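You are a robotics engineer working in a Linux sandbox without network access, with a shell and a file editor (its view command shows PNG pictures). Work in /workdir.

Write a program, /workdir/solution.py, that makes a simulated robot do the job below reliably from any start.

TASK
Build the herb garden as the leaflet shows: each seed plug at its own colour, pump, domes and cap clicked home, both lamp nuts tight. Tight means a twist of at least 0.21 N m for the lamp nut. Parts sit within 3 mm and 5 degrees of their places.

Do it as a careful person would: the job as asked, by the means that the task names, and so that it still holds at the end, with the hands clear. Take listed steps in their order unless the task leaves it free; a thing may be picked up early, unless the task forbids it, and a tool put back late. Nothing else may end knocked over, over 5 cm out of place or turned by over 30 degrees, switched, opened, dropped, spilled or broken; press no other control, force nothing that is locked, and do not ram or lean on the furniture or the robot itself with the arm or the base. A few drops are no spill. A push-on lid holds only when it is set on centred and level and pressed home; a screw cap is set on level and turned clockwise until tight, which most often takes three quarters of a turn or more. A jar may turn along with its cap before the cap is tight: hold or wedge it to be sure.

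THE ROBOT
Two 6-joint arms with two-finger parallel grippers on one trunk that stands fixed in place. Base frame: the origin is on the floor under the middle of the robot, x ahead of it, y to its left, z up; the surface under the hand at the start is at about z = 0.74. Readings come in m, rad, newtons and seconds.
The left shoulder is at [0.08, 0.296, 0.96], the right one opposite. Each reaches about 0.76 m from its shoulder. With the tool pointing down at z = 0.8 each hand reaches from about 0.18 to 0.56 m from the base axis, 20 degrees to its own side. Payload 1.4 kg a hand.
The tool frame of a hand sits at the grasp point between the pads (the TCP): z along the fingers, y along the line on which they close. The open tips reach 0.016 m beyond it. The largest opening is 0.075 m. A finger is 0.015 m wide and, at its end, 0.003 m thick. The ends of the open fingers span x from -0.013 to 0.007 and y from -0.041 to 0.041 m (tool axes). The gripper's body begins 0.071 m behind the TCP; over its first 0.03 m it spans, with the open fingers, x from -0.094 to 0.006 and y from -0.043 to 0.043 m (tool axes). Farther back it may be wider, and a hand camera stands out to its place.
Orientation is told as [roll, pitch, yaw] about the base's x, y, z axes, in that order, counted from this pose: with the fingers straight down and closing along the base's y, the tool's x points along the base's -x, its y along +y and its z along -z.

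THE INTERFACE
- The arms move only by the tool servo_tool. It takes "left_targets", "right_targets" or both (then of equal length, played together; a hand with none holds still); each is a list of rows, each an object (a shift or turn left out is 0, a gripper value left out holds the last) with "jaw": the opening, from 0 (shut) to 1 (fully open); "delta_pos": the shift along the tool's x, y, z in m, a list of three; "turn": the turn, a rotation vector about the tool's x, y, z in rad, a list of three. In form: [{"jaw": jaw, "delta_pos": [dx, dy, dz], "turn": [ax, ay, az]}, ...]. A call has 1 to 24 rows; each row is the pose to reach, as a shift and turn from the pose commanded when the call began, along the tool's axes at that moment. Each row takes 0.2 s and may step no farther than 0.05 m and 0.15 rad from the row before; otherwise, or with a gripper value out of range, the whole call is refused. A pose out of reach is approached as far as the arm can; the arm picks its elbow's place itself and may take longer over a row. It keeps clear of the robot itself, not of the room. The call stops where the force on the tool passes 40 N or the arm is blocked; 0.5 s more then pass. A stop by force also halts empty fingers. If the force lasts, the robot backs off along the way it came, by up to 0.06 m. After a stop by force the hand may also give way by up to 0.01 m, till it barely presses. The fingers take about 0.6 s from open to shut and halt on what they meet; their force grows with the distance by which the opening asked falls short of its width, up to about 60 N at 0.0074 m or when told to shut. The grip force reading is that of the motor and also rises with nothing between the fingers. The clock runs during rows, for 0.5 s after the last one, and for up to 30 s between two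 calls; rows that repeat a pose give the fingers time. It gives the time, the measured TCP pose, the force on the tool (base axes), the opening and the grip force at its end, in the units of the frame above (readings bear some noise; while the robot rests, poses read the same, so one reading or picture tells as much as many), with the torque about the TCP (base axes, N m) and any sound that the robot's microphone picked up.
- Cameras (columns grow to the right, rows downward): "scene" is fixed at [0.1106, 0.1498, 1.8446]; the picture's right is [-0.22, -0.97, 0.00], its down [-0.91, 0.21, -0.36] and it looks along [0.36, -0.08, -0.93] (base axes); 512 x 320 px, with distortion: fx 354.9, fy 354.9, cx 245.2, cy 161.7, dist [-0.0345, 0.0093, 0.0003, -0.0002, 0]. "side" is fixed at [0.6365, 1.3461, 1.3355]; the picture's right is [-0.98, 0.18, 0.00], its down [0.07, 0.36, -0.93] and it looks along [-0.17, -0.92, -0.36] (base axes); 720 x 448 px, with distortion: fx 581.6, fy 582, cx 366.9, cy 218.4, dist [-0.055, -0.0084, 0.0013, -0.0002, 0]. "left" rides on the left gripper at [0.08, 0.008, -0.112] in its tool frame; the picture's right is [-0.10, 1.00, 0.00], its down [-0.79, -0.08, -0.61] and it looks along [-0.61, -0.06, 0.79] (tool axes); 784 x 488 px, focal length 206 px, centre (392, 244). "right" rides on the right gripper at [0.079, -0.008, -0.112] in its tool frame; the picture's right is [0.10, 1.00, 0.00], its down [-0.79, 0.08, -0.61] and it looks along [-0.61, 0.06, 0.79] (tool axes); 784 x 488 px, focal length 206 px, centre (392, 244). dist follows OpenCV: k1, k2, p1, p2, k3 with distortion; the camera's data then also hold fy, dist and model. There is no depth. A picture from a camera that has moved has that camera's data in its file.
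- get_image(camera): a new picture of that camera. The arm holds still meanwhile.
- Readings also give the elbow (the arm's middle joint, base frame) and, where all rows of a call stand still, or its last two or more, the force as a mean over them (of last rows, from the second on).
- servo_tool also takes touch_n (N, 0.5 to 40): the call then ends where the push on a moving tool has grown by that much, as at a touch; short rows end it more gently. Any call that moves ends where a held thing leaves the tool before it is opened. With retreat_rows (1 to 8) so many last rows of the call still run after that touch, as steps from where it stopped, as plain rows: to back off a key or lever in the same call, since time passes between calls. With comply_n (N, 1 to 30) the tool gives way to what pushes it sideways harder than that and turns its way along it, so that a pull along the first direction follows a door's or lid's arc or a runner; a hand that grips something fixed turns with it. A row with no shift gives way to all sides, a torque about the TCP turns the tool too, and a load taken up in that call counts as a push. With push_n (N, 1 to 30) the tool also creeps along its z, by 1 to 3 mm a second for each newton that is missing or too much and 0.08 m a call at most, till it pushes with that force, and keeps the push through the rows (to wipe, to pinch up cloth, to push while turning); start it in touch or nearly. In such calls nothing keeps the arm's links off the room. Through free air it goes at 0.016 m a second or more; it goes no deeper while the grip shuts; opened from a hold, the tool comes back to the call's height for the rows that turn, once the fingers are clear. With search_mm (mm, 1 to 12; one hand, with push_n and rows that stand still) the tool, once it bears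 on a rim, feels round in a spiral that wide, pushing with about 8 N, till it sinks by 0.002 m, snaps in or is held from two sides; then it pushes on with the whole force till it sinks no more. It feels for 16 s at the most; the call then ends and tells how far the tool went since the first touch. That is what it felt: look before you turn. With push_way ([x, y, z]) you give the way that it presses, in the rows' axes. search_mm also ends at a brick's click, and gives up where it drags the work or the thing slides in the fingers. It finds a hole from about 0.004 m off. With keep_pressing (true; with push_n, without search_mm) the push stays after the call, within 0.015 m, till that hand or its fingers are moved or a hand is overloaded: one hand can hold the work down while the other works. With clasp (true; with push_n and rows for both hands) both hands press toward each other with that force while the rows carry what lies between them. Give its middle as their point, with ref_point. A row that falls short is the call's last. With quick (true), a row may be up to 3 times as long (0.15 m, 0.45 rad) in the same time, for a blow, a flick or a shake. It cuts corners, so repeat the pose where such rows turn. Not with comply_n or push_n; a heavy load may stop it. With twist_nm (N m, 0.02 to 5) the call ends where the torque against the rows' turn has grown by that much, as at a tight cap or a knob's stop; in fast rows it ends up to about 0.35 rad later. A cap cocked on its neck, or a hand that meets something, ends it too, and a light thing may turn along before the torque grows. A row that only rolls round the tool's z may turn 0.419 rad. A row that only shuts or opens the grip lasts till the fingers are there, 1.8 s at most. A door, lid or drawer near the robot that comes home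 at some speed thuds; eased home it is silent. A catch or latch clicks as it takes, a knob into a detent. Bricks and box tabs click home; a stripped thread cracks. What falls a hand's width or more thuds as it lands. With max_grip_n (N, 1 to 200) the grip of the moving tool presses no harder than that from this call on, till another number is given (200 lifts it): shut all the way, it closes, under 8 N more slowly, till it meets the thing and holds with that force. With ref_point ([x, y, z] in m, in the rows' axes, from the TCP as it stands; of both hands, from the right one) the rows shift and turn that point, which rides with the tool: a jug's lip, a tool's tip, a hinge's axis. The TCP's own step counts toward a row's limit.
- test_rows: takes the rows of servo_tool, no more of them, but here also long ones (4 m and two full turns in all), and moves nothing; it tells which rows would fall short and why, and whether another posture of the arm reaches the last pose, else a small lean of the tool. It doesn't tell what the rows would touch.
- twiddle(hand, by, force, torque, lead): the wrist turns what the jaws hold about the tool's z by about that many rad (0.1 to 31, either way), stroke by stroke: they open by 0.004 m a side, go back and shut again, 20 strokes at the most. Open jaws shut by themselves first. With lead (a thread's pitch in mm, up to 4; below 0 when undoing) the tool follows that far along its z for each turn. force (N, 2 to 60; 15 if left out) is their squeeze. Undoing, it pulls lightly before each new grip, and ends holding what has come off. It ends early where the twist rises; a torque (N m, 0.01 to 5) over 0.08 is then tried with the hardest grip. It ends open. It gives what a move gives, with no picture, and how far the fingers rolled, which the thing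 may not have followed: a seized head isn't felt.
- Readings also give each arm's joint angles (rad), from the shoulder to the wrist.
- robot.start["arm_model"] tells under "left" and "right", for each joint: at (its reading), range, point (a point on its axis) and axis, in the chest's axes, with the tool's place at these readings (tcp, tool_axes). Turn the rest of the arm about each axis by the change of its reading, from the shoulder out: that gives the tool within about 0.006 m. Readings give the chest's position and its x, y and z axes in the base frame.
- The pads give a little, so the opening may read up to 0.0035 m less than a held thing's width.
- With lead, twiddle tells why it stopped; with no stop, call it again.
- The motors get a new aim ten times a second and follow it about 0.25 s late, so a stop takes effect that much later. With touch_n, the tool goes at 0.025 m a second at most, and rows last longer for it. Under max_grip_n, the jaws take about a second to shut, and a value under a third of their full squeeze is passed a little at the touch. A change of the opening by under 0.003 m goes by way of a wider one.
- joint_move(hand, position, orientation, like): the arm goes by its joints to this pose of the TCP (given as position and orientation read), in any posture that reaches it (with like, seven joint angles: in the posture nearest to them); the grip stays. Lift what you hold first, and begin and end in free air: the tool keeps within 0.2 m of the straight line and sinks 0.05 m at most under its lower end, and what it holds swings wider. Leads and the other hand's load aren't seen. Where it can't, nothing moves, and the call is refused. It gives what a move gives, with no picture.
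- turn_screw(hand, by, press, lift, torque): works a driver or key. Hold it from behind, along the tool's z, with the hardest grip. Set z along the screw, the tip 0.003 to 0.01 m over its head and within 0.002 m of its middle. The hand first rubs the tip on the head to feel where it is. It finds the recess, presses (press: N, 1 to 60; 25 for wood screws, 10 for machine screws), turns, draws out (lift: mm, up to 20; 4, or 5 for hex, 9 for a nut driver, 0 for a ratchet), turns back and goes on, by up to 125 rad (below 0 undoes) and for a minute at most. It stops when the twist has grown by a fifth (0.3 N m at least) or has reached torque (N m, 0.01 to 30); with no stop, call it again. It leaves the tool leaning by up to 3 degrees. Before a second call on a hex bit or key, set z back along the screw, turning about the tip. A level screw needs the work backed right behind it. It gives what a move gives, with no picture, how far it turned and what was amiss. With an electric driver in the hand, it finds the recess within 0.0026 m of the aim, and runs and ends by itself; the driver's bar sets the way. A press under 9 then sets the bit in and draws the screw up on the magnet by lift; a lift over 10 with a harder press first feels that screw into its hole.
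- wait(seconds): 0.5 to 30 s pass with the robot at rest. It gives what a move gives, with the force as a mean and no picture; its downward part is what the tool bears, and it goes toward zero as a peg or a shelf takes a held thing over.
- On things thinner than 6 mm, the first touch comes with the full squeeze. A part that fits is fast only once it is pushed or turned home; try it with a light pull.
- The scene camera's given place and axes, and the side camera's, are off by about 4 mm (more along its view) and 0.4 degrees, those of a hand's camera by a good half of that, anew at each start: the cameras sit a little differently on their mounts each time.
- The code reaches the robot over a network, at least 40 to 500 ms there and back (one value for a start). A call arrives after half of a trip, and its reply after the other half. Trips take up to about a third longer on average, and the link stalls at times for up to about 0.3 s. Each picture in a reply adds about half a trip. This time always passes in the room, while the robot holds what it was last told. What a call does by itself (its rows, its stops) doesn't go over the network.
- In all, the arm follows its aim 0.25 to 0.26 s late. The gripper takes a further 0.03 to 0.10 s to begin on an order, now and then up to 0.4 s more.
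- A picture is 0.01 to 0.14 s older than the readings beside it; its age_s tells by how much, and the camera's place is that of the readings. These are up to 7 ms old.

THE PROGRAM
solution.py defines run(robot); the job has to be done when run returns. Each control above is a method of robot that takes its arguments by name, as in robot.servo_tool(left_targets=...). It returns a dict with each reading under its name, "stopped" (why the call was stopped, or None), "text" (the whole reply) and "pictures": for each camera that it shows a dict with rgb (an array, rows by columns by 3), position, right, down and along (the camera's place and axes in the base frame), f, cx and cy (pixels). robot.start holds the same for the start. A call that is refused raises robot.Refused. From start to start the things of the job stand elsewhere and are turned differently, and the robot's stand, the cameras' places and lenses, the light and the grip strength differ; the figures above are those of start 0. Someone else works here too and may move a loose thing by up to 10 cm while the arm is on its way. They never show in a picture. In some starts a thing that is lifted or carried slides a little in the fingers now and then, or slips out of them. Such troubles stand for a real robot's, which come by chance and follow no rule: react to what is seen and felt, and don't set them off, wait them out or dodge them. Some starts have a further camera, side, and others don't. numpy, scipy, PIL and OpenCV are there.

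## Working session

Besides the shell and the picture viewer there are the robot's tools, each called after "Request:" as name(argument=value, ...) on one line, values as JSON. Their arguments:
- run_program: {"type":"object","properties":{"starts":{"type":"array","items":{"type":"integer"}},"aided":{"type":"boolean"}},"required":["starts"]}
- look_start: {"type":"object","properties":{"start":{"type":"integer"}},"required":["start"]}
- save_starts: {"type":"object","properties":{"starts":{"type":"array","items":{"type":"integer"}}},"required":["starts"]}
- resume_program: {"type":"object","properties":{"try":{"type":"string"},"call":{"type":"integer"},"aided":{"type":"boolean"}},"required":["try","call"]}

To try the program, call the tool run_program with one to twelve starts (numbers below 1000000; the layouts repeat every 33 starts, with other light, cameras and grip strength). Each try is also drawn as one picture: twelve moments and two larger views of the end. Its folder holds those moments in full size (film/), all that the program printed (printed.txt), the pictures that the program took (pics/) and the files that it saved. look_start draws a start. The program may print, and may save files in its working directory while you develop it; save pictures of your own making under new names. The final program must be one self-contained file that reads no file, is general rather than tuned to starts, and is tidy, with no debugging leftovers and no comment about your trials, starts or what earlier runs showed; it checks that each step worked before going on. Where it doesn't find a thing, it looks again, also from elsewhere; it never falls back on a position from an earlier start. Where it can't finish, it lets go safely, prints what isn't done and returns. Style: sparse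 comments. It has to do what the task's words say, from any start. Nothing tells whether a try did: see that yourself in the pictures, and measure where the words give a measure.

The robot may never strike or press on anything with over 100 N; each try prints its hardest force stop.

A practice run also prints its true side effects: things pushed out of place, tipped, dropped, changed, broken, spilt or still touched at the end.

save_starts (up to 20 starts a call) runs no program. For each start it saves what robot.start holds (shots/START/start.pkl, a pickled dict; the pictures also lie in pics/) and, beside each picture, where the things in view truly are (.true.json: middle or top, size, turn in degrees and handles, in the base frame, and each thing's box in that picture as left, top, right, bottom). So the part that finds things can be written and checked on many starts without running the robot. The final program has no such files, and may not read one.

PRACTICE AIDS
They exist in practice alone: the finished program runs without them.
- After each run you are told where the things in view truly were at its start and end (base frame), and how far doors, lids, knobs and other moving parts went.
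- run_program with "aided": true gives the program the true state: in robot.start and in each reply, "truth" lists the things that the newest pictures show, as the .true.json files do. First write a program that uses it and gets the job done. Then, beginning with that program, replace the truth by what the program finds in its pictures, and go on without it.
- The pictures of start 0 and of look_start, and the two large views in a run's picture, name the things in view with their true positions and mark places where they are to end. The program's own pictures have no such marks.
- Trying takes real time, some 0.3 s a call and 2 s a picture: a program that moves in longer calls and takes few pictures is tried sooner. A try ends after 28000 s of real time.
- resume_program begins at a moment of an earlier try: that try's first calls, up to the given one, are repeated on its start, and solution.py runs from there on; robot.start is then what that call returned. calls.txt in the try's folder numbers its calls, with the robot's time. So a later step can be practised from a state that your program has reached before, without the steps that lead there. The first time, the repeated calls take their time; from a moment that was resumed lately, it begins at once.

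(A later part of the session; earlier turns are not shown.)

```bash
cd /workdir && cat src/11_hands.py
```

```text
# ---------------------------------------------------------------- picking and placing

Aim = namedtuple('Aim', 'point mark turn')
# A rim on which a part can catch: its height over the seat, the play there, how far is past it and how far to push (mm).
Gate = namedtuple('Gate', 'height play bite depth', defaults=[2.5, 7.5])
HOPS = np.array([(0, 0), (0, 0), (1, 0), (-1, 0), (0, 1), (0, -1), (2, 0), (-2, 0), (0, 0), (1, 1), (-1, -1),
                 (1, -1), (-1, 1), (3, 0), (-3, 0)])
CLEAR = 7 * MM
CLICK = 16
NEARLY = (9 * MM, 14 * DEG)
# The deck's way in: row, the low corner's offsets (mm), tilt along and across (degrees), push along, across and down (N).
NESTING = np.array([(0, 7, 3, 3, 2.5, 5, 0, 0, 0), (3, 0, 3, 3, 2.5, 5, 2, 0, 0), (5, 0, 3, 3, 2.5, 5, 2, 0, 0),
                    (9, 0, 3, 2.5, 0, 5, 2, 0, 0), (10, 0, 3, 2.5, 0, 5, 2, 0, 0), (12, 0, 0, 2.5, 0, 5, 0, 2, 0),
                    (14, 0, 0, 2, 0, 5, 0, 2, 0), (19, 0, 0, 0, 0, 0, 0, 2, 0), (20, 0, 0, 0, 0, 0, 0, 1.5, 4),
                    (22, 0, 0, 0, 0, 0, 0, 0, 4), (23, 0, 0, 0, 0, 0, 0, 0, 0)])


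class Seat(Frame):
    """Where a part ends, what it passes on its way in, how far the hand may lean and how hard it pushes."""

    def __init__(self, anchor, kind, place, gates, lean, force=0):
        self.parent, self.local = anchor, pose(np.array(place) * MM)
        self.kind, self.gates, self.force = kind, gates, force
        self.overhead = gates[0].height * MM + 0.02
        self.leans = [angle for angle in LEANS + STEEP_LEANS if abs(angle) <= lean]

    def bears(self, thing, above=3.2 * MM, tilt=7 * DEG):
        off = inv(self.T) @ thing.T
        x, y, z = carry(off, thing.shape.centre) - thing.shape.centre
        turned = thing.kind in SYMMETRY and abs(wrap(yaw_of(off), SYMMETRY[thing.kind] * DEG)) > tilt
        dbg('  in seat', np.array([x, y, z]) / MM, off[:2, 2] / DEG)
        return np.hypot(x, y) < 3.2 * MM and z < above and tilt_of(off) < tilt * min(1, 0.05 / thing.shape.radius) and not turned

    def take(self, thing):
        """Ties a part to the seat, with the little play that it has there."""
        off = inv(self.T) @ thing.T
        shift = np.clip(off[:3, 3], -0.6 * MM, 0.6 * MM) * (1, 1, 0)
        thing.parent, thing.local = self.parent, self.local @ pose(shift, rz(yaw_of(off)))
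        sway = 1 if thing.kind == 'post' else 0.2
        thing.forget(thing.shape.millimetre * (0.4, 0.4, 0.15, sway, sway, 0.4))


class Handler(Planner):
    """Picks parts up, sets them down and fits them."""

    def confirm(self, arm, *things):
        for thing, match in zip(things, self.look(arm, *things)):
            if thing.denied(match):
                raise Mishap(f'the {thing.kind} is not where it should be')

    def approach(self, goals, level=1.5 * MM, upright=1.8 * MM, step=0.012):
        """Brings hands straight to poses, and tries again till they are near enough."""
        self.glide(goals, step)
        bias = dict.fromkeys(goals, 0)
        for attempt in range(5):
            misses = {arm: T[:3, 3] - arm.T[:3, 3] for arm, T in goals.items()}
            dbg('  approach', *[m / MM for m in misses.values()])
            far = [arm for arm, miss in misses.items() if abs(miss[2]) > upright or norm(miss) > 0.009]
            near = [arm for arm, miss in misses.items() if norm(miss[:2]) > level]
            if attempt and min(miss[2] for miss in misses.values()) < -6 * MM:
                return
            if far:
                bias.update({arm: np.clip(bias[arm] + 0.5 * misses[arm][2], -0.005, 0.005) for arm in far})
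                self.follow({arm: [arm.solve(raised(goals[arm], bias[arm] + rise)) for rise in (0.009, 0.01, 0.004, 0)]
                             for arm in far})
            elif near:
                self.trim({arm: goals[arm] for arm in near}, {arm: arm.T[:3, 3] for arm in near}, False)
            else:
                return

    def opening(self, thing, hold):
        """The opening that keeps the fingers midway between a part and its neighbours."""
        q, things, spare = hold.arm.solve(thing.T @ hold.G), self.obstacles(thing), SPARE
        while spare < 0.025 and clearance(arm_balls(hold.arm, q, hold.width + 2 * spare), things, 0) > MM:
            spare += 3 * MM
        return min(hold.width + spare, OPEN)

    def grasp(self, thing, *holds):
        """Closes one hand or both on a part."""
        def goals(rise):
            return {hold.arm: raised(thing.T @ hold.G, rise) for hold in holds}

        world, rise, width = self.world, hover_height(thing.kind), holds[0].width
        arms, opening = list(goals(0)), min(self.opening(thing, hold) for hold in holds)
        self.go({arm: arm.solve(T) for arm, T in goals(rise).items()}, opening)
        thing.loosen(doubt((0.5, 0.5, 0), 0), np.eye(4))
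        for arm in arms:
            match, = self.look(arm, thing)
            if thing.denied(match, 0.66 if thing.kind in SMALL and world.trust(thing.kind, thing.T) == 1 else SEEN):
                world.distrust(thing, max(0.5, match.support / 0.7))
                raise Mishap(f'the {thing.kind} is not where it was seen')
        things = self.obstacles(thing) if len(holds) == 1 else []
        if any(self.rate(arm, [T], width + SPARE - MM, 0, things, 0.002)[0] == np.inf for arm, T in goals(0.5 * MM).items()):
            raise Surprise(f'the {thing.kind} cannot be gripped as planned')
        if max(norm((T - arm.T)[:2, 3]) for arm, T in goals(rise).items()) > 4.5 * MM:
            self.approach(goals(rise), 4.5 * MM, 6 * MM)
        self.approach(goals(0), *(3 * MM, 3 * MM) * (len(holds) > 1))
        self.shut(arms, GRIPS[thing.kind].force)
        dbg('gripped', thing.kind, [(arm.width - width) / MM for arm in arms], 'spare %.0f' % ((opening - width) / MM))
        if any(abs(arm.width - width + MM) > 4 * MM for arm in arms):
            self.jaws(arms, opening)
            world.distrust(thing, 0.9)
            raise Mishap(f'the fingers did not close on the {thing.kind}')

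    def sunken(self, thing):
        """How far a part stands below the top of what is close around it."""
        balls = shape_balls(thing.T, thing.shape)
        tops = [carry(other.T, other.shape.corners)[:, 2].max() for other in self.obstacles(thing)
                if other.kind != 'leaflet' and clearance(balls, [other], 0) < 2 * MM]
        return max(tops + [TABLE]) - balls[:, 2].min()

    def pick(self, thing, hold):
        arm = hold.arm
        dbg('pick', thing.kind, arm.side, 'lean', hold.lean, 'cost %.1f' % hold.cost, thing.T[:3, 3])
        self.grasp(thing, hold)
        slid = difference(inv(thing.T) @ arm.T, hold.G) * (1, 0, 1, 0, 1, 0)
        thing.parent, thing.local, arm.held = arm, small(slid) @ inv(hold.G), thing
        thing.forget(0)
        thing.loosen(doubt((1.2, 0.4, 1.2), (0.7, 1.2, 1)), arm.T)
        self.rise([arm], max(0.03, self.sunken(thing) + 0.012))
        self.confirm(arm, thing)
        dbg('  in hand', difference(hold.G, inv(thing.local)) / doubt(1, 1))

    def unsettle(self, arm):
        """Allows for a held part having shifted between the pads."""
        arm.held.loosen(doubt((0.8, 0.1, 0.8), (0.2, 0.8, 0.2)), arm.T)

    def release(self, arm):
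        thing, arm.held = arm.held, None
        thing.attach(None)
        thing.loosen(doubt(1.5, 1.5 * min(1, 0.04 / thing.shape.radius)))
        self.jaws([arm], arm.width + SPARE)
        self.rise([arm], hover_height(thing.kind))

    def landed_early(self, arm, height):
        """Pictures hardly show that a post has slid lengthwise in the grip; where it lands does."""
        if arm.held.kind == 'post':
            arm.held.local = inv(arm.T) @ raised(arm.held.T, -height)
            arm.held.loosen(doubt((1, 1, 1.5), 0))
        raise Mishap(f'the {arm.held.kind} met something on its way down')

    def lower(self, arm, T, gap, *tolerances):
        """Brings a held part down to a gap over the pose in which it touches."""
        self.approach({arm: raised(T, gap) @ inv(arm.held.local)}, *tolerances)
        height = (arm.held.T - T)[2, 3]
        if height > gap + 5.5 * MM:
            self.landed_early(arm, height)

    def best_spin(self, arm, T, rise):
        """Of the turns that leave a held part alike, the one that suits the arm best at this pose."""
        thing = arm.held
        spins = [pose(R=rz(angle * DEG)) for angle in range(0, 360, SYMMETRY.get(thing.kind, 10))]
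        poses = [T @ spin @ inv(thing.local) for spin in spins]
        costs = self.rate(arm, poses, arm.width + SPARE - 3 * MM, rise - 5 * MM, self.obstacles(thing), 0.004)
        costs += [20 * abs(hand_pose[2, 1]) for hand_pose in poses]
        if costs.min() == np.inf:
            raise Mishap(f'the {thing.kind} cannot be brought there in this grip')
        return spins[costs.argmin()]

    def watch(self, arm, post):
        """Brings a hand's camera to see from the side how the post hangs in the other hand."""
        x, y, _ = post.parent.T[:3, 1] * -np.sign(post.parent.T[1, 1] * arm.sign)
        camera = pose(-0.3 * EX, rz(23 * DEG * arm.sign) @ ry(-45 * DEG) @ DOWN) @ pose(-arm.camera.local[:3, 3])
        for turn in (34, 27, 40, 15, 0, -15, -30, -45):
            T = pose((*post.T[:2, 3], TABLE + 0.23), rz(np.arctan2(y, x) + turn * DEG * arm.sign)) @ camera
            if self.rate(arm, [T], 0.01, 0, self.obstacles(), 0.04)[0] < np.inf:
                dbg('  watch', turn)
                return self.follow({arm: self.route(arm, arm.solve(T), 0)}, 0.01)

    def regard(self, arm, *things):
        """Looks at things and at a held part; at a post also with the other hand."""
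        self.confirm(arm, *things, arm.held)
        if arm.held.kind == 'post':
            self.unsettle(arm)
            self.look(self.other(arm), *things, arm.held)

    def convey(self, arm, T, *things):
        """Carries a held part to a pose and looks how it has borne the way."""
        self.go({arm: arm.solve(T @ inv(arm.held.local))})
        if arm.held.kind == 'post':
            self.watch(self.other(arm), arm.held)
        self.unsettle(arm)
        self.regard(arm, *things)

    def set_down(self, arm, T):
        thing = arm.held
        T = T @ self.best_spin(arm, raised(T, 3 * MM), 0.03)
        dbg('set down', thing.kind, T[:3, 3])
        self.convey(arm, raised(T, 0.025))
        self.lower(arm, T, 0, 6 * MM, 1.8 * MM)
        if thing.kind == 'post':
            self.regard(arm)
            dbg('  standing', difference(T, thing.T) / doubt(1, 1))
            if tilt_of(inv(T) @ thing.T) > 3 * DEG > tilt_of(T):
                raise Mishap('the post would not stand')
        self.release(arm)
        self.confirm(arm, thing)
        self.world.ground(thing, carry(T, thing.shape.corners)[:, 2].min())

    def line_up(self, sight, play, hop=(0, 0)):
        """Puts held points where lowering the shoulders alone will bring them to their marks."""
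        seen = tight = play < 1.2 * MM
        for attempt in range(30):
            aims, goals, worst = sight(seen), {}, 0
            away = next(unit((aim.mark - arm.camera.T[:3, 3]) * (1, 1, 0)) for arm, aim in aims.items())
            for arm, (point, mark, turn) in aims.items():
                sinking = arm.levers(point)[:3, 1]
                miss = mark - point - sinking * (mark - point)[2] / sinking[2]
                miss += 1.3 * play * (hop[0] * away + hop[1] * cross(EZ, away))
                goals[arm] = pose(point + miss, rz(turn)) @ pose(-point) @ arm.T
                worst = max(worst, norm(miss) + abs(turn) * arm.held.shape.high[0])
                dbg('  line up', 'seen' * seen, miss[:2] / MM, 'turn %.2f tilt' % (turn / DEG), arm.held.T[2, :2] / DEG, 'height %.1f' % ((point - mark)[2] / MM))
            near = bool(worst < play * (1 + 0.05 * attempt))
            if self.clicked or near and (seen or not tight):
                return aims
            seen = near
            if not near and min((point - mark)[2] for point, mark, _ in aims.values()) < 2 * MM:
                self.dip(aims, -CLEAR)
            elif not near:
                turning = any(abs(aim.turn) * arm.held.shape.high[0] > play / 4 for arm, aim in aims.items())
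                self.trim(goals, {arm: aim.point for arm, aim in aims.items()}, turning)
        raise Mishap('a part cannot be lined up with its place')

    def dip(self, aims, depth):
        """Moves the shoulders till the held points should be this far under their marks. Tells how far they are."""
        ways, points = {}, {arm: carry(inv(arm.T), aim.point) for arm, aim in aims.items()}
        for arm, (point, mark, _) in aims.items():
            step = np.eye(6)[1] * (mark[2] - depth - point[2]) / arm.levers(point)[2, 1]
            ways[arm] = list(np.linspace(arm.q, arm.q + step, 4)[1:])
        self.follow(ways)
        return min(aim.mark[2] - carry(arm.T, points[arm])[2] for arm, aim in aims.items())

    def enter(self, sight, gate):
        """Lowers a held part past a rim; when it lands on the rim, lifts it and tries anew close by."""
        for hop in HOPS:
            aims = self.line_up(sight, gate.play * MM, hop)
            for depth in (7.5, gate.depth):
                sunk = self.dip(sight(False), depth * MM)
                dbg('  sunk %.1f' % (sunk / MM))
                if self.clicked or sunk > gate.bite * MM:
                    return
            if sunk < -4 * MM:
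                self.landed_early(next(iter(aims)), -sunk)
            self.dip(sight(False), -CLEAR)
            for arm in aims:
                self.unsettle(arm)
            sight(gate.play >= 1.2)
        raise Mishap('a part does not go into its place')

    def thread(self, arm, seat):
        """Brings a held part over its seat and down past the rims there. Returns its turn on the seat."""
        def sight(anew, height):
            if anew:
                self.regard(arm, seat.parent)
            turn = wrap(yaw_of(seat.T @ spin) - yaw_of(thing.T)) * (thing.kind in SYMMETRY)
            return {arm: Aim(thing.T[:3, 3], carry(seat.T, EZ * height), turn)}

        thing = arm.held
        spin = self.best_spin(arm, raised(seat.T, 3 * MM), seat.overhead)
        self.convey(arm, raised(seat.T @ spin, seat.overhead), seat.parent)
        for gate in seat.gates:
            self.lower(arm, raised(seat.T @ spin, gate.height * MM), CLEAR, 9 * MM, 4 * MM, 0.006)
            self.enter(functools.partial(sight, height=gate.height * MM), gate)
        return spin

    def nest(self, arm, seat):
        """Lays the deck in with one corner first, and lets it down while it leans on the tank's end, then on its side."""
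        def tilted(x, y, height, along, across):
            R = ry(toward[0] * along * DEG) @ rx(-toward[1] * across * DEG)
            return seat.T @ corner @ pose((EZ - toward) * (x, y, height) * MM, R) @ inv(deck.local @ corner)

        deck, toward = arm.held, np.array([arm.sign * np.sign(seat.T[1, 0]), -np.sign(seat.T[0, 1]), 0])
        corner = pose(toward * deck.shape.high)
        self.go({arm: arm.solve(tilted(7, 3, 30, 2.5, 5))})
        for height in (16, 3):
            self.unsettle(arm)
            self.confirm(arm, seat.parent, deck)
            self.approach({arm: tilted(7, 3, height, 2.5, 5)}, 2.5 * MM, 2 * MM, 0.005)
            dbg('  corner', (inv(seat.T @ corner) @ deck.T @ corner)[:3, 3] * (toward + EZ) / MM, deck.T[2, :2] / DEG)
        rows = np.array([np.interp(np.arange(1, 25), NESTING[:, 0], column) for column in NESTING.T[1:]]).T
        way = [arm.solve(tilted(*row[:5])) for row in rows]
        pushes = rows[:, 5:] * (toward - EZ) @ seat.T[:3, :3].T
        self.play({arm: [aim + arm.pushing(q, push, seat.T[:3, 3]) - q for q, aim, push in zip(way, arm.lead(way), pushes)]})
        dbg('  nested', difference(seat.T, deck.T) / doubt(1, 1))
        seat.parent.loosen(doubt((2, 2, 0), (0, 0, 0.5)))
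        self.unsettle(arm)
        self.confirm(arm, seat.parent, deck)
        dbg('  in seat', difference(seat.T, deck.T) / doubt(1, 1))
        if carry(inv(seat.T) @ deck.T, deck.shape.solids[0].body.corners)[:, 2].max() > 0.01:
            raise Mishap('the deck lies on the rim of the tank')

    def press(self, arm, T, point, forces):
        """Goes straight to a pose and pushes down there through a point, harder each time till it clicks."""
        for force in forces:
            way = arm.line(T, 0.004)
            pushes = [arm.pushing(way[-1], -force * share * EZ, point) for share in (0.25, 0.5, 0.75, 1, 1, 1, 1, 0.6, 0.2)]
            self.play({arm: arm.lead(way) + pushes + way[-1:]})
            dbg('  pressed', force, difference(T, arm.T) / doubt(1, 1), self.clicked)
            if self.clicked:
                break
        self.world.the('tank').loosen(doubt((0.7, 0.7, 0), (0, 0, 0.2)))

    def tamp(self, arm, thing, seat):
        """Presses a part that has not clicked yet home with the fingertips."""
        self.confirm(arm, seat.parent, thing)
        T = pose(seat.T[:3, 3], rz(yaw_of(thing.T)))
        holds = self.holds(thing, T, (10, 20), [arm], rise=0.04)
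        if holds and seat.bears(thing, *NEARLY):
            top = max(solid.body.corners[:, 2].max() for solid in thing.shape.solids if solid.body.corners[:, 0].max() > 0.01)
            T = raised(T @ holds[0].G, top - GRIPS[thing.kind].tips * MM)
            self.approach({arm: raised(T, 0.016)}, 1.5 * MM, 3 * MM)
            self.jaws([arm], 0.016)
            self.press(arm, T, seat.T[:3, 3], (CLICK, 24, 32))
            self.rise([arm], 0.02)
        if not self.clicked:
            self.world.distrust(thing, 0.9)
            raise Mishap(f'the {thing.kind} did not click home')

    def insert(self, arm, seat):
        """Brings a held part all the way into its seat and lets go of it."""
        thing, spin = arm.held, np.eye(4)
        if thing.kind == 'deck':
            self.nest(arm, seat)
        else:
            spin = self.thread(arm, seat)
            T = seat.T @ spin @ inv(thing.local)
            if seat.force:
                self.press(arm, T, seat.T[:3, 3], [seat.force] + [24] * (seat.force == CLICK))
            else:
                self.glide({arm: raised(T, MM)}, 0.004)
        dbg('  down', (thing.T - seat.T)[:3, 3] / MM)
        if seat.force and not self.clicked and not seat.bears(thing, (1.5 if seat.force == CLICK else 3.2) * MM):
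            raise Mishap(f'the {thing.kind} does not go all the way down')
        self.release(arm)
        thing.parent, thing.local = seat.parent, seat.local @ spin
        thing.forget(0.7 * thing.shape.millimetre)
        thing.attach(None)

    def secure(self, arm, thing, seat):
        """Checks a part that lies in its seat, and presses it home if it still has to click."""
        if seat.force != CLICK:
            self.confirm(arm, seat.parent, thing)
            if not seat.bears(thing):
                raise Mishap(f'the {thing.kind} does not sit in its place')
        elif not self.clicked:
            self.tamp(arm, thing, seat)
        seat.take(thing)
```

```bash
cd /workdir && cat src/12_job.py
```

```text
# ---------------------------------------------------------------- the job

Step = namedtuple('Step', 'name kind action anchors arguments', defaults=[(), ()])
SHOULDER = 149.7 * MM
BAR_THICKNESS = 15.7 * MM
# The twist that the wrist reads on a tight nut: what is asked, the joints' friction and a margin.
TIGHT = 0.21 + 0.12 + 0.15
SLOPE = 2.7 * DEG
SWAY = doubt(0, (0.2, 0.2, 0))


def leaflet():
    """The steps in their order; a fitted part's seat is given in mm on the part that an earlier step fitted."""
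    def fit(name, kind, anchor, *seat):
        return Step(name, kind, 'fit', [anchor], (kind, *seat))

    yield Step('tank within reach', 'tank', 'draw_tank')
    yield fit('pump', 'pump', 'tank within reach', (0, 0, 7.5), [Gate(62, 6), Gate(5.5, 0.7, 2.5, 11)], 20, CLICK)
    yield fit('deck', 'deck', 'tank within reach', (0, 0, 62), [Gate(20, 0.8)], 30)
    for herb, (_, x) in HERBS.items():
        yield fit(f'{herb} basket', 'basket', 'deck', (x, 0, -31.3), [Gate(35.8, 1.4)], 60)
    for herb in HERBS:
        yield fit(f'{herb} plug', herb, f'{herb} basket', (0, 0, 4.3), [Gate(44.7, 2.2), Gate(25.7, 1.3)], 70)
    for herb in HERBS:
        yield fit(f'{herb} dome', 'dome', f'{herb} basket', (0, 0, 39.8), [Gate(23.5, 2.5), Gate(9.1, 0.9)], 20, CLICK)
    yield fit('cap', 'cap', 'deck', (0, 0, 6.4), [Gate(16.4, 0.9)], 20, CLICK)
    for k, x in enumerate((-POST_X, POST_X), 1):
        yield fit(f'post {k}', 'post', 'tank within reach', (x, 0, 40), [Gate(29.4, 0.6)], 57, 6)
    yield Step('lamp bar', 'bar', 'mount_bar', ['post 1', 'post 2'])
    for k in (1, 2):
        yield fit(f'nut {k}', 'nut', f'post {k}', (0, 0, 171), [Gate(3.5, 0.9, -2)], 40)
    yield Step('nuts tight', 'nut', 'tighten', ['nut 1', 'nut 2'])


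def between(A, B, share):
    return A @ small(difference(A, B) * share)


class Gardener(Handler):
    """The steps of the leaflet."""

    def __init__(self, robot):
        super().__init__(robot)
        self.done = {}

    def ends(self, T):
        """For each arm, the sign of x at the end of a long part that is nearer to it."""
        return {arm: arm.sign * np.sign(T[1, 0]) for arm in self.arms}

    def workplace(self, tank):
        """The pose, straight ahead of which the way is free, in which both sockets are best reached."""
        fixed, options = self.obstacles(tank, *self.world.all(*SMALL)), []
        ahead = np.sign(tank.T[1, 0]) * 90
        for x, y, turn in itertools.product(np.arange(0.41, 0.56, 0.005), np.arange(-0.12, 0.17, 0.01), range(-9, 10, 3)):
            T = pose((x, y, TABLE), rz((ahead + turn) * DEG))
            far = max(norm((carry(T, EX * end * POST_X * MM) - shoulder(arm.side)[:3, 3])[:2])
                      for arm, end in self.ends(T).items())
            options.append((far + 0.001 * abs(turn), T))
        bar = self.world.all('bar')
        for _, T in sorted(options, key=lambda option: option[0]):
            balls = np.array([shape_balls(between(tank.T, T, share), tank.shape) for share in (0.35, 0.7, 1)])
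            if clearance(balls[-1] - (0.004, 0, 0, 0), bar, 0) > 0.029 and clearance(balls, fixed, 0).min() > 0.008:
                return T
        raise Mishap('there is no room to draw the tank nearer')

    def end_holds(self, thing, way, places, without):
        """A hold for each arm, at its end of a long part, that serves all along a way, or None."""
        chosen, things = [], self.obstacles(thing, *without)
        for arm, end in self.ends(thing.T).items():
            holds = [hold for x, y in places
                     for hold in self.holds(thing, thing.T, range(-40, 51, 10), [arm], (end * x, y, 0), 0, without)]
            costs = [self.rate(arm, [T @ hold.G for T in way], hold.width + SPARE, 0, things, 0.04).max()
                     + 0.2 * self.rate(arm, [thing.T @ hold.G], hold.width + 0.026, 0, [thing])[0] for hold in holds]
            if min(costs, default=np.inf) == np.inf:
                return None
            chosen.append(holds[np.argmin(costs)])
        dbg('end holds', [hold.lean for hold in chosen])
        return chosen

    def draw_tank(self):
        """Clears the way and draws the tank near enough to work on it with upright hands."""
        tank = self.world.the('tank')
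        goal = self.workplace(tank)
        way = [between(tank.T, goal, share) for share in np.linspace(0, 1, 16)]
        movable = [thing for thing in self.world.all(*SMALL)
                   if clearance(shape_balls(thing.T, thing.shape), [tank], 0) > 0.01 or self.any_holds(thing, thing.T)]
        holds = self.end_holds(tank, way + [raised(goal, 0.04)], [(0.1655, y) for y in (-0.025, 0, 0.025)], movable)
        if not holds:
            raise Mishap('the tank is out of reach')
        dbg('tank goal', goal[:3, 3], yaw_of(goal) / DEG, [h.lean for h in holds])
        balls = np.vstack([shape_balls(T, tank.shape) for T in way]
                          + [arm_balls(h.arm, h.arm.reach(T @ h.G), h.width + SPARE) for T in way for h in holds])
        nuts = dict(zip(sorted(self.world.all('nut'), key=lambda nut: -nut.T[1, 3]), self.ends(goal).items()))
        for thing in sorted(movable, key=lambda thing: -thing.shape.high[2]):
            kept = [goal] + [pose(-0.06 * EX) @ goal] * (thing in nuts)
            room = min(clearance(shape_balls(T, tank.shape), [thing], 0) for T in kept)
            if clearance(balls, [thing], 0) < 0.008 or room < (0.029 if thing in nuts else 0.015):
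                puts = []
                if thing in nuts:
                    arm, end = nuts[thing]
                    puts = self.holds(thing, goal @ pose((end * POST_X * MM, 0, 0.21)), LEANS[:4], [arm])
                self.park(thing, puts, [Posed(T, tank.shape) for T in way + kept])
        dbg_save(self, 'cleared')
        self.grasp(tank, *holds)
        grips = {arm: inv(tank.T) @ arm.T for arm in self.arms}
        self.follow({arm: [arm.solve(T @ G) for T in way] for arm, G in grips.items()})
        beyond = dict.fromkeys(grips, 0)
        for _ in range(3):
            misses = {arm: (carry(goal @ G, PAD) - carry(arm.T, PAD)) * (1, 1, 0) for arm, G in grips.items()}
            dbg('  dragged', *[miss / MM for miss in misses.values()])
            if max(map(norm, misses.values())) < 7 * MM:
                break
            beyond = {arm: np.clip(beyond[arm] + 0.8 * misses[arm], -0.04, 0.04) for arm in grips}
            self.follow({arm: list(np.linspace(arm.aim, arm.solve(pose(beyond[arm]) @ goal @ G), 5)[1:])
                         for arm, G in grips.items()})
        self.jaws(self.arms, holds[0].width + SPARE)
        tank.local = goal
        tank.forget(doubt((8, 5, 0.2), (0.05, 0.05, 2)))
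        self.rise(self.arms, 0.04)
        for arm in self.arms:
            self.confirm(arm, tank)
        self.world.changed |= len(movable) < len(self.world.all(*SMALL))
        dbg('tank', difference(goal, tank.T) / doubt(1, 1))
        return tank

    def mount_bar(self, *posts):
        """Lays the bar over one stud and then the other, with a hand at each of its holes."""
        def seat():
            a, b = (carry(post.T, EZ * SHOULDER) for post in posts)
            return pose((a + b) / 2, rz(yaw + wrap(np.arctan2(b[1] - a[1], b[0] - a[0]) - yaw, np.pi)))

        def over(height, slope=0.0):
            T = raised(seat(), height)
            return pose(T[:3, 3], rx(slope) @ ry(-tilt * (0.3 + 0.7 * height / 0.04)) @ T[:3, :3])

        def poses(T):
            return {arm: T @ inv(local) for arm, local in in_hand.items()}

        def bring(way):
            self.follow({arm: [arm.solve(poses(T)[arm]) for T in way] for arm in self.arms})

        def sight(arm, anew=True):
            post = max(posts, key=lambda post: arm.sign * post.T[1, 3])
            bar.parent, bar.local = arm, in_hand[arm]
            if anew:
                bar.forget(0)
                bar.loosen(doubt((1.5, 0.4, 1.5), (1, 1.5, 1)), arm.T)
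                post.loosen(SWAY)
                self.confirm(arm, post, bar)
                in_hand[arm] = bar.local
            hole, stud = carry(bar.T, EX * self.ends(bar.T)[arm] * POST_X * MM), carry(post.T, EZ * post.shape.high[2])
            other, sloping = self.other(arm), poses(over(0.04, SLOPE))
            apart = (other.T - arm.T)[:3, 3]
            meant = np.r_[apart[:2], (sloping[other] - sloping[arm])[2, 3]]
            return {arm: Aim(hole, stud, 0), other: Aim(hole + apart, stud + meant, 0)}

        bar = self.world.the('bar')
        self.world.ground(bar, self.world.floor_under(bar.middle, bar))
        origin, yaw = bar.T, yaw_of(bar.T)
        for spans, tilt in itertools.product([(0.155, 0.17), (0.11, 0.13)], np.array([0, 3, 6, 9, 13]) * DEG):
            before = raised(between(origin, over(0.04), 0.3), 0.7 * (over(0.04) - origin)[2, 3])
            way = [between(A, B, share) for A, B in ((origin, before), (before, over(0.04)))
                   for share in np.linspace(0.1, 1, 10)]
            places = list(itertools.product(spans, [0] + [-0.008, -0.004, 0.004, 0.008] * int(origin[0, 3] < 0.29)))
            holds = self.end_holds(bar, way + [over(0.04, SLOPE), over(0)], places, self.world.all('tank', 'deck'))
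            if holds:
                break
        else:
            raise Mishap('the bar cannot be lifted over the posts')
        dbg('tilt', tilt / DEG, [hold.G[:2, 3] for hold in holds])
        self.grasp(bar, *holds)
        in_hand = {hold.arm: inv(pose(-hold.G[1, 3] * EY) @ hold.G) for hold in holds}
        self.left.held = self.right.held = bar
        try:
            for part in (way[:2], way[2:10], way[10:]):
                bring(part)
                for arm in self.arms:
                    sight(arm)
            self.approach(poses(over(0.04, SLOPE)), 5 * MM, 3 * MM)
            for arm in (self.right, self.left):
                self.enter(functools.partial(sight, arm), Gate(25, 1.1))
            self.glide(poses(over(-MM)), 0.004)
            studs = [(aim.mark - aim.point)[2] for aim in (sight(arm)[arm] for arm in self.arms)]
            dbg('studs', np.array(studs) / MM)
            if min(studs) < BAR_THICKNESS + 4 * MM:
                raise Mishap('the bar does not come down onto the posts')
        except Mishap:
            self.play({arm: [arm.q] for arm in self.arms})
            reached = np.argmin([norm((poses(T)[self.left] - self.left.T)[:3, 3]) for T in way])
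            self.glide(poses(way[reached]), 0.006)
            bring(way[reached::-1] + [origin])
            raise
        self.left.held = self.right.held = None
        bar.parent, bar.local = posts[0].parent, inv(posts[0].parent.T) @ seat()
        bar.forget(doubt((0.8, 0.8, 0.15), (0.5, 0.05, 0.25)))
        self.jaws(self.arms, holds[0].width + SPARE)
        self.rise(self.arms, 0.035)
        for arm in self.arms:
            self.look(arm, bar)
        dbg('bar', difference(seat(), bar.T) / doubt(1, 1))
        return bar

    def gap_under(self, arm, nut):
        """Looks how high a nut on its stud stands over the bar."""
        bar = self.world.the('bar')
        bar.loosen(doubt((0.5, 0.5, 0), (0.2, 0, 0.2)))
        nut.parent.loosen(SWAY)
        nut.loosen(doubt((0.2, 0.2, 0.8), 0))
        self.confirm(arm, bar, nut)
        x, y, z = (inv(bar.T) @ nut.T)[:3, 3]
        dbg('  nut at', np.array([abs(x) - POST_X * MM, y, z - BAR_THICKNESS]) / MM, 'tilt', (inv(bar.T) @ nut.T)[:2, 2] / DEG)
        return z - BAR_THICKNESS

    def start_nut(self, arm, seat):
        """Sets a nut on its stud, turns it into the thread and tries it with a light pull."""
        nut, bar = arm.held, self.world.the('bar')
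        self.thread(arm, seat)
        axis, way = pose(nut.T[:3, 3]), [arm.q]
        for k in range(1, 20):
            T = raised(axis @ pose(R=rz(-0.1 * k)) @ inv(axis) @ arm.T, -2 * MM)
            if arm.reach(raised(T, 0.02), 0.04) is None or arm.reach(T) is None:
                break
            way.append(arm.solve(T))
        self.play({arm: arm.lead(way + way[-1:])})
        down = arm.T
        dbg('  first stroke', len(way), arm.twist, (nut.T - seat.T)[:3, 3] / MM)
        self.play({arm: arm.lead(arm.line(raised(down, CLEAR), 0.002))})
        covariance = np.diag(doubt((1.5, 1.5, 3), (1, 1, 0.4)) ** 2)
        seen = fit([self.picture(arm)], raised(bar.T, 2 * MM), bar.shape, covariance, self.world.scene(bar))
        gap = (inv(seen.T) @ nut.T)[2, 3] - BAR_THICKNESS
        dbg('  pulled', (arm.T - down)[:3, 3] / MM, 'gap %.1f' % (gap / MM), seen.support, difference(bar.T, seen.T) / doubt(1, 1))
        if gap > 11 * MM or not self.still_holds(arm):
            raise Mishap('the nut has not caught its thread')
        self.press(arm, down, axis[:3, 3], [6])
        self.release(arm)

    def swing(self, arm, nut):
        """The grips on a nut along the longest clockwise turn that an arm can give it."""
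        things, runs = self.obstacles(nut, *self.world.all('bar', 'post')), []
        for lean in (15, 25, 35):
            grips = [grasp_pose('nut', lean, azimuth) for azimuth in range(175, -180, -7)]
            costs = self.rate(arm, [pose(nut.T[:3, 3]) @ G for G in grips], 0.055, 0.03, things)
            runs += [[G for G, _ in run] for free, run in itertools.groupby(zip(grips, costs < np.inf), lambda e: e[1])
                     if free]
        best = max(runs, key=lambda run: min(len(run), 26), default=[])[:26]
        if len(best) < 6:
            raise Mishap('there is no room to turn the nut')
        return best

    def stroke(self, nuts, swings):
        """Grips nuts, turns them till they resist and swings the open hands back. Tells the twist that each took at first."""
        poses = {arm: [pose(nut.T[:3, 3]) @ G for G in swings[arm]] for arm, nut in nuts.items()}
        self.approach({arm: way[0] for arm, way in poses.items()}, 2 * MM, 2 * MM)
        self.shut(nuts, 50)
        if min(arm.width for arm in nuts) < 0.024:
            raise Mishap('the fingers did not close on the nut')
        ways = {arm: [arm.solve(raised(T, -0.5 * MM)) for T in way] for arm, way in poses.items()}
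        self.play({arm: arm.lead(way[:2]) for arm, way in ways.items()})
        twists = {arm: arm.twist for arm in nuts}
        loose = {arm: arm.lead(way[2:]) for arm, way in ways.items() if twists[arm] < TIGHT}
        if loose:
            self.play(loose, twist_nm=float(np.clip(0.4 - max(twists[arm] for arm in loose), 0.08, 0.25)))
        dbg('  stroke', [(arm.side[0], twists[arm], arm.twist, round(arm.width / MM, 1)) for arm in nuts])
        self.jaws(nuts, 0.055)
        backs = {arm: way[np.argmax([T[:3, 1] @ arm.T[:3, 1] for T in way])::-2] + way[:1] for arm, way in poses.items()}
        self.follow({arm: [arm.solve(raised(T, 5 * MM)) for T in way] for arm, way in backs.items()}, quick=True)
        return twists

    def tighten(self, *nuts):
        """Turns both nuts, stroke by stroke, till they bear on the bar and take the twist that is asked."""
        loose = {self.nearer(nut.T): nut for nut in nuts}
        swings = {arm: self.swing(arm, nut) for arm, nut in loose.items()}
        self.go({arm: arm.solve(raised(pose(nut.T[:3, 3]) @ swings[arm][0], 0.025)) for arm, nut in loose.items()}, 0.055)
        for _ in range(10 + 400 // min(map(len, swings.values()))):
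            gaps = {arm: self.gap_under(arm, nut) for arm, nut in loose.items()}
            for arm, twist in self.stroke(loose, swings).items():
                if twist >= TIGHT and gaps[arm] > 3 * MM:
                    raise Mishap('a nut jams before it reaches the bar')
                if twist >= TIGHT:
                    del loose[arm]
                    self.rise([arm], 0.03)
            if not loose:
                return nuts[0]
        raise Mishap('a nut does not get tight')

    def nearer(self, T):
        """The arm on whose side of the tank a pose lies."""
        return self.left if T[1, 3] > self.world.the('tank').T[1, 3] else self.right

    def still_holds(self, arm):
        return arm.held and arm.width > min(GRIPS[arm.held.kind].widths.values()) * MM - 5 * MM

    def deliver(self, put, arm, place):
        """Puts a held part somewhere, and tries again as long as it stays in the hand."""
        for tries_left in (2, 1, 0):
            try:
                return put(arm, place)
            except Mishap as mishap:
                dbg('MISHAP in hand', mishap)
                self.play({arm: [arm.q]})
                if not (tries_left and self.still_holds(arm)):
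                    raise
                self.rise([arm], max(0.02, self.sunken(arm.held) + 0.012))
                arm.held.loosen(doubt((3, 0.3, 3), (1, 6, 1)), arm.T)
                self.confirm(arm, arm.held)

    def park(self, thing, puts, reserved):
        """Moves a part clear of the reserved poses."""
        hold, T = self.plan(thing, puts, reserved)
        self.pick(thing, hold)
        self.deliver(self.set_down, hold.arm, T)

    def free(self, thing):
        """Moves the loose parts away that keep the hands from a part."""
        balls = shape_balls(thing.T, thing.shape)
        for other in sorted(self.world.all(*SMALL), key=lambda other: clearance(balls, [other], 0)):
            if other is not thing and not other.parent and clearance(balls, [other], 0) < 0.025:
                if not self.any_holds(thing, thing.T) and self.any_holds(other, other.T):
                    self.park(other, [], [thing])

    def fit(self, anchor, kind, *place):
        """Fetches a part, regripping it on the way if need be, and fits it."""
        seat = self.world.expected = Seat(anchor, kind, *place)
        loose = [thing for thing in self.world.all(kind) if thing not in self.done.values()]
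        if not loose:
            raise Mishap(f'no {kind} is to be found')
        thing = min(loose, key=lambda thing: norm(thing.middle - seat.T[:3, 3]) / self.world.trust(kind, thing.T) ** 3)
        for _ in range(5):
            puts = self.holds(thing, seat.T, seat.leans, [self.nearer(seat.T)] * (kind in ('post', 'nut')), rise=seat.overhead)
            puts = [put for put in puts if kind != 'post' or put.azimuth % 180 == 90]
            if not puts:
                raise Mishap(f'the place of the {kind} cannot be reached')
            if seat.bears(thing, *NEARLY * (seat.force == CLICK)) and self.world.trust(kind, thing.T) == 1:
                arm = puts[0].arm
                self.go({arm: arm.solve(raised(seat.T @ puts[0].G, hover_height(kind)))}, puts[0].width + SPARE)
                break
            self.free(thing)
            hold, T = self.plan(thing, puts)
            arm = hold.arm
            self.pick(thing, hold)
            if T is None:
                self.deliver(self.start_nut if kind == 'nut' else self.insert, arm, seat)
                break
            self.deliver(self.set_down, arm, T)
        else:
            raise Mishap(f'no grip on the {kind} serves to fit it')
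        self.secure(arm, thing, seat)
        self.world.expected, self.clicked = None, False
        return thing

    def let_go(self):
        """Sets down what the hands still hold, opens them and lifts them clear."""
        self.play({arm: [arm.q] for arm in self.arms})
        for arm in self.arms:
            thing = arm.held
            if self.still_holds(arm) and thing.kind != 'bar':
                with contextlib.suppress(Mishap):
                    self.rise([arm], max(0.02, self.sunken(thing) + 0.012))
                for place in itertools.islice(self.spots(thing, [arm], []), 6):
                    with contextlib.suppress(Mishap):
                        if self.still_holds(arm):
                            self.set_down(arm, pose(place) @ resting(thing.kind, levelled(thing.kind, thing.T)[:3, :3]))
            if arm.held:
                self.world.lose(arm.held)
                arm.held = None
        shut = [arm for arm in self.arms if arm.shut]
        if shut:
            self.jaws(shut, max(arm.width for arm in shut) + SPARE)
        with contextlib.suppress(Mishap):
            self.rise(self.arms, 0.03)

    def left_to_do(self):
        things = self.world.things if self.world else []
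        return [step for step in leaflet() if self.done.get(step.name) not in things]

    def build(self):
        """Works through the leaflet; after a mishap it lets go, looks round again and takes the step anew."""
        failures, surprises = Counter(), 0
        while self.left_to_do():
            step = self.left_to_do()[0]
            try:
                if not self.world:
                    self.survey()
                    dbg_save(self, 'survey')
                elif self.world.changed:
                    known = list(self.world.things)
                    self.resurvey(step.kind)
                    for thing in self.world.all('post', *SMALL):
                        if thing not in known and not thing.parent:
                            self.inspect(thing)
                else:
                    self.done[step.name] = getattr(self, step.action)(*map(self.done.get, step.anchors), *step.arguments)
                    self.left.troubles, self.right.troubles, surprises = [], [], 0
                    dbg_save(self, step.name)
            except Mishap as mishap:
                dbg('MISHAP', step.name, mishap)
                surprises += isinstance(mishap, Surprise)
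                if isinstance(mishap, Surprise) and surprises % 4:
                    continue
                failures[step.name] += 1
                for arm in self.arms:
                    arm.troubles.append(arm.q)
                self.let_go()
                if failures[step.name] > 8:
                    raise
                if self.world:
                    self.world.changed = True


def run(robot):
    gardener = Gardener(robot)
    try:
        gardener.build()
    except (Mishap, robot.Refused) as mishap:
        print(f'Stopped: {mishap}. Not done:', ', '.join(step.name for step in gardener.left_to_do()))
    with contextlib.suppress(Mishap, robot.Refused):
        if gardener.left.shut or gardener.right.shut:
            gardener.let_go()
        gardener.withdraw(gardener.arms)
```

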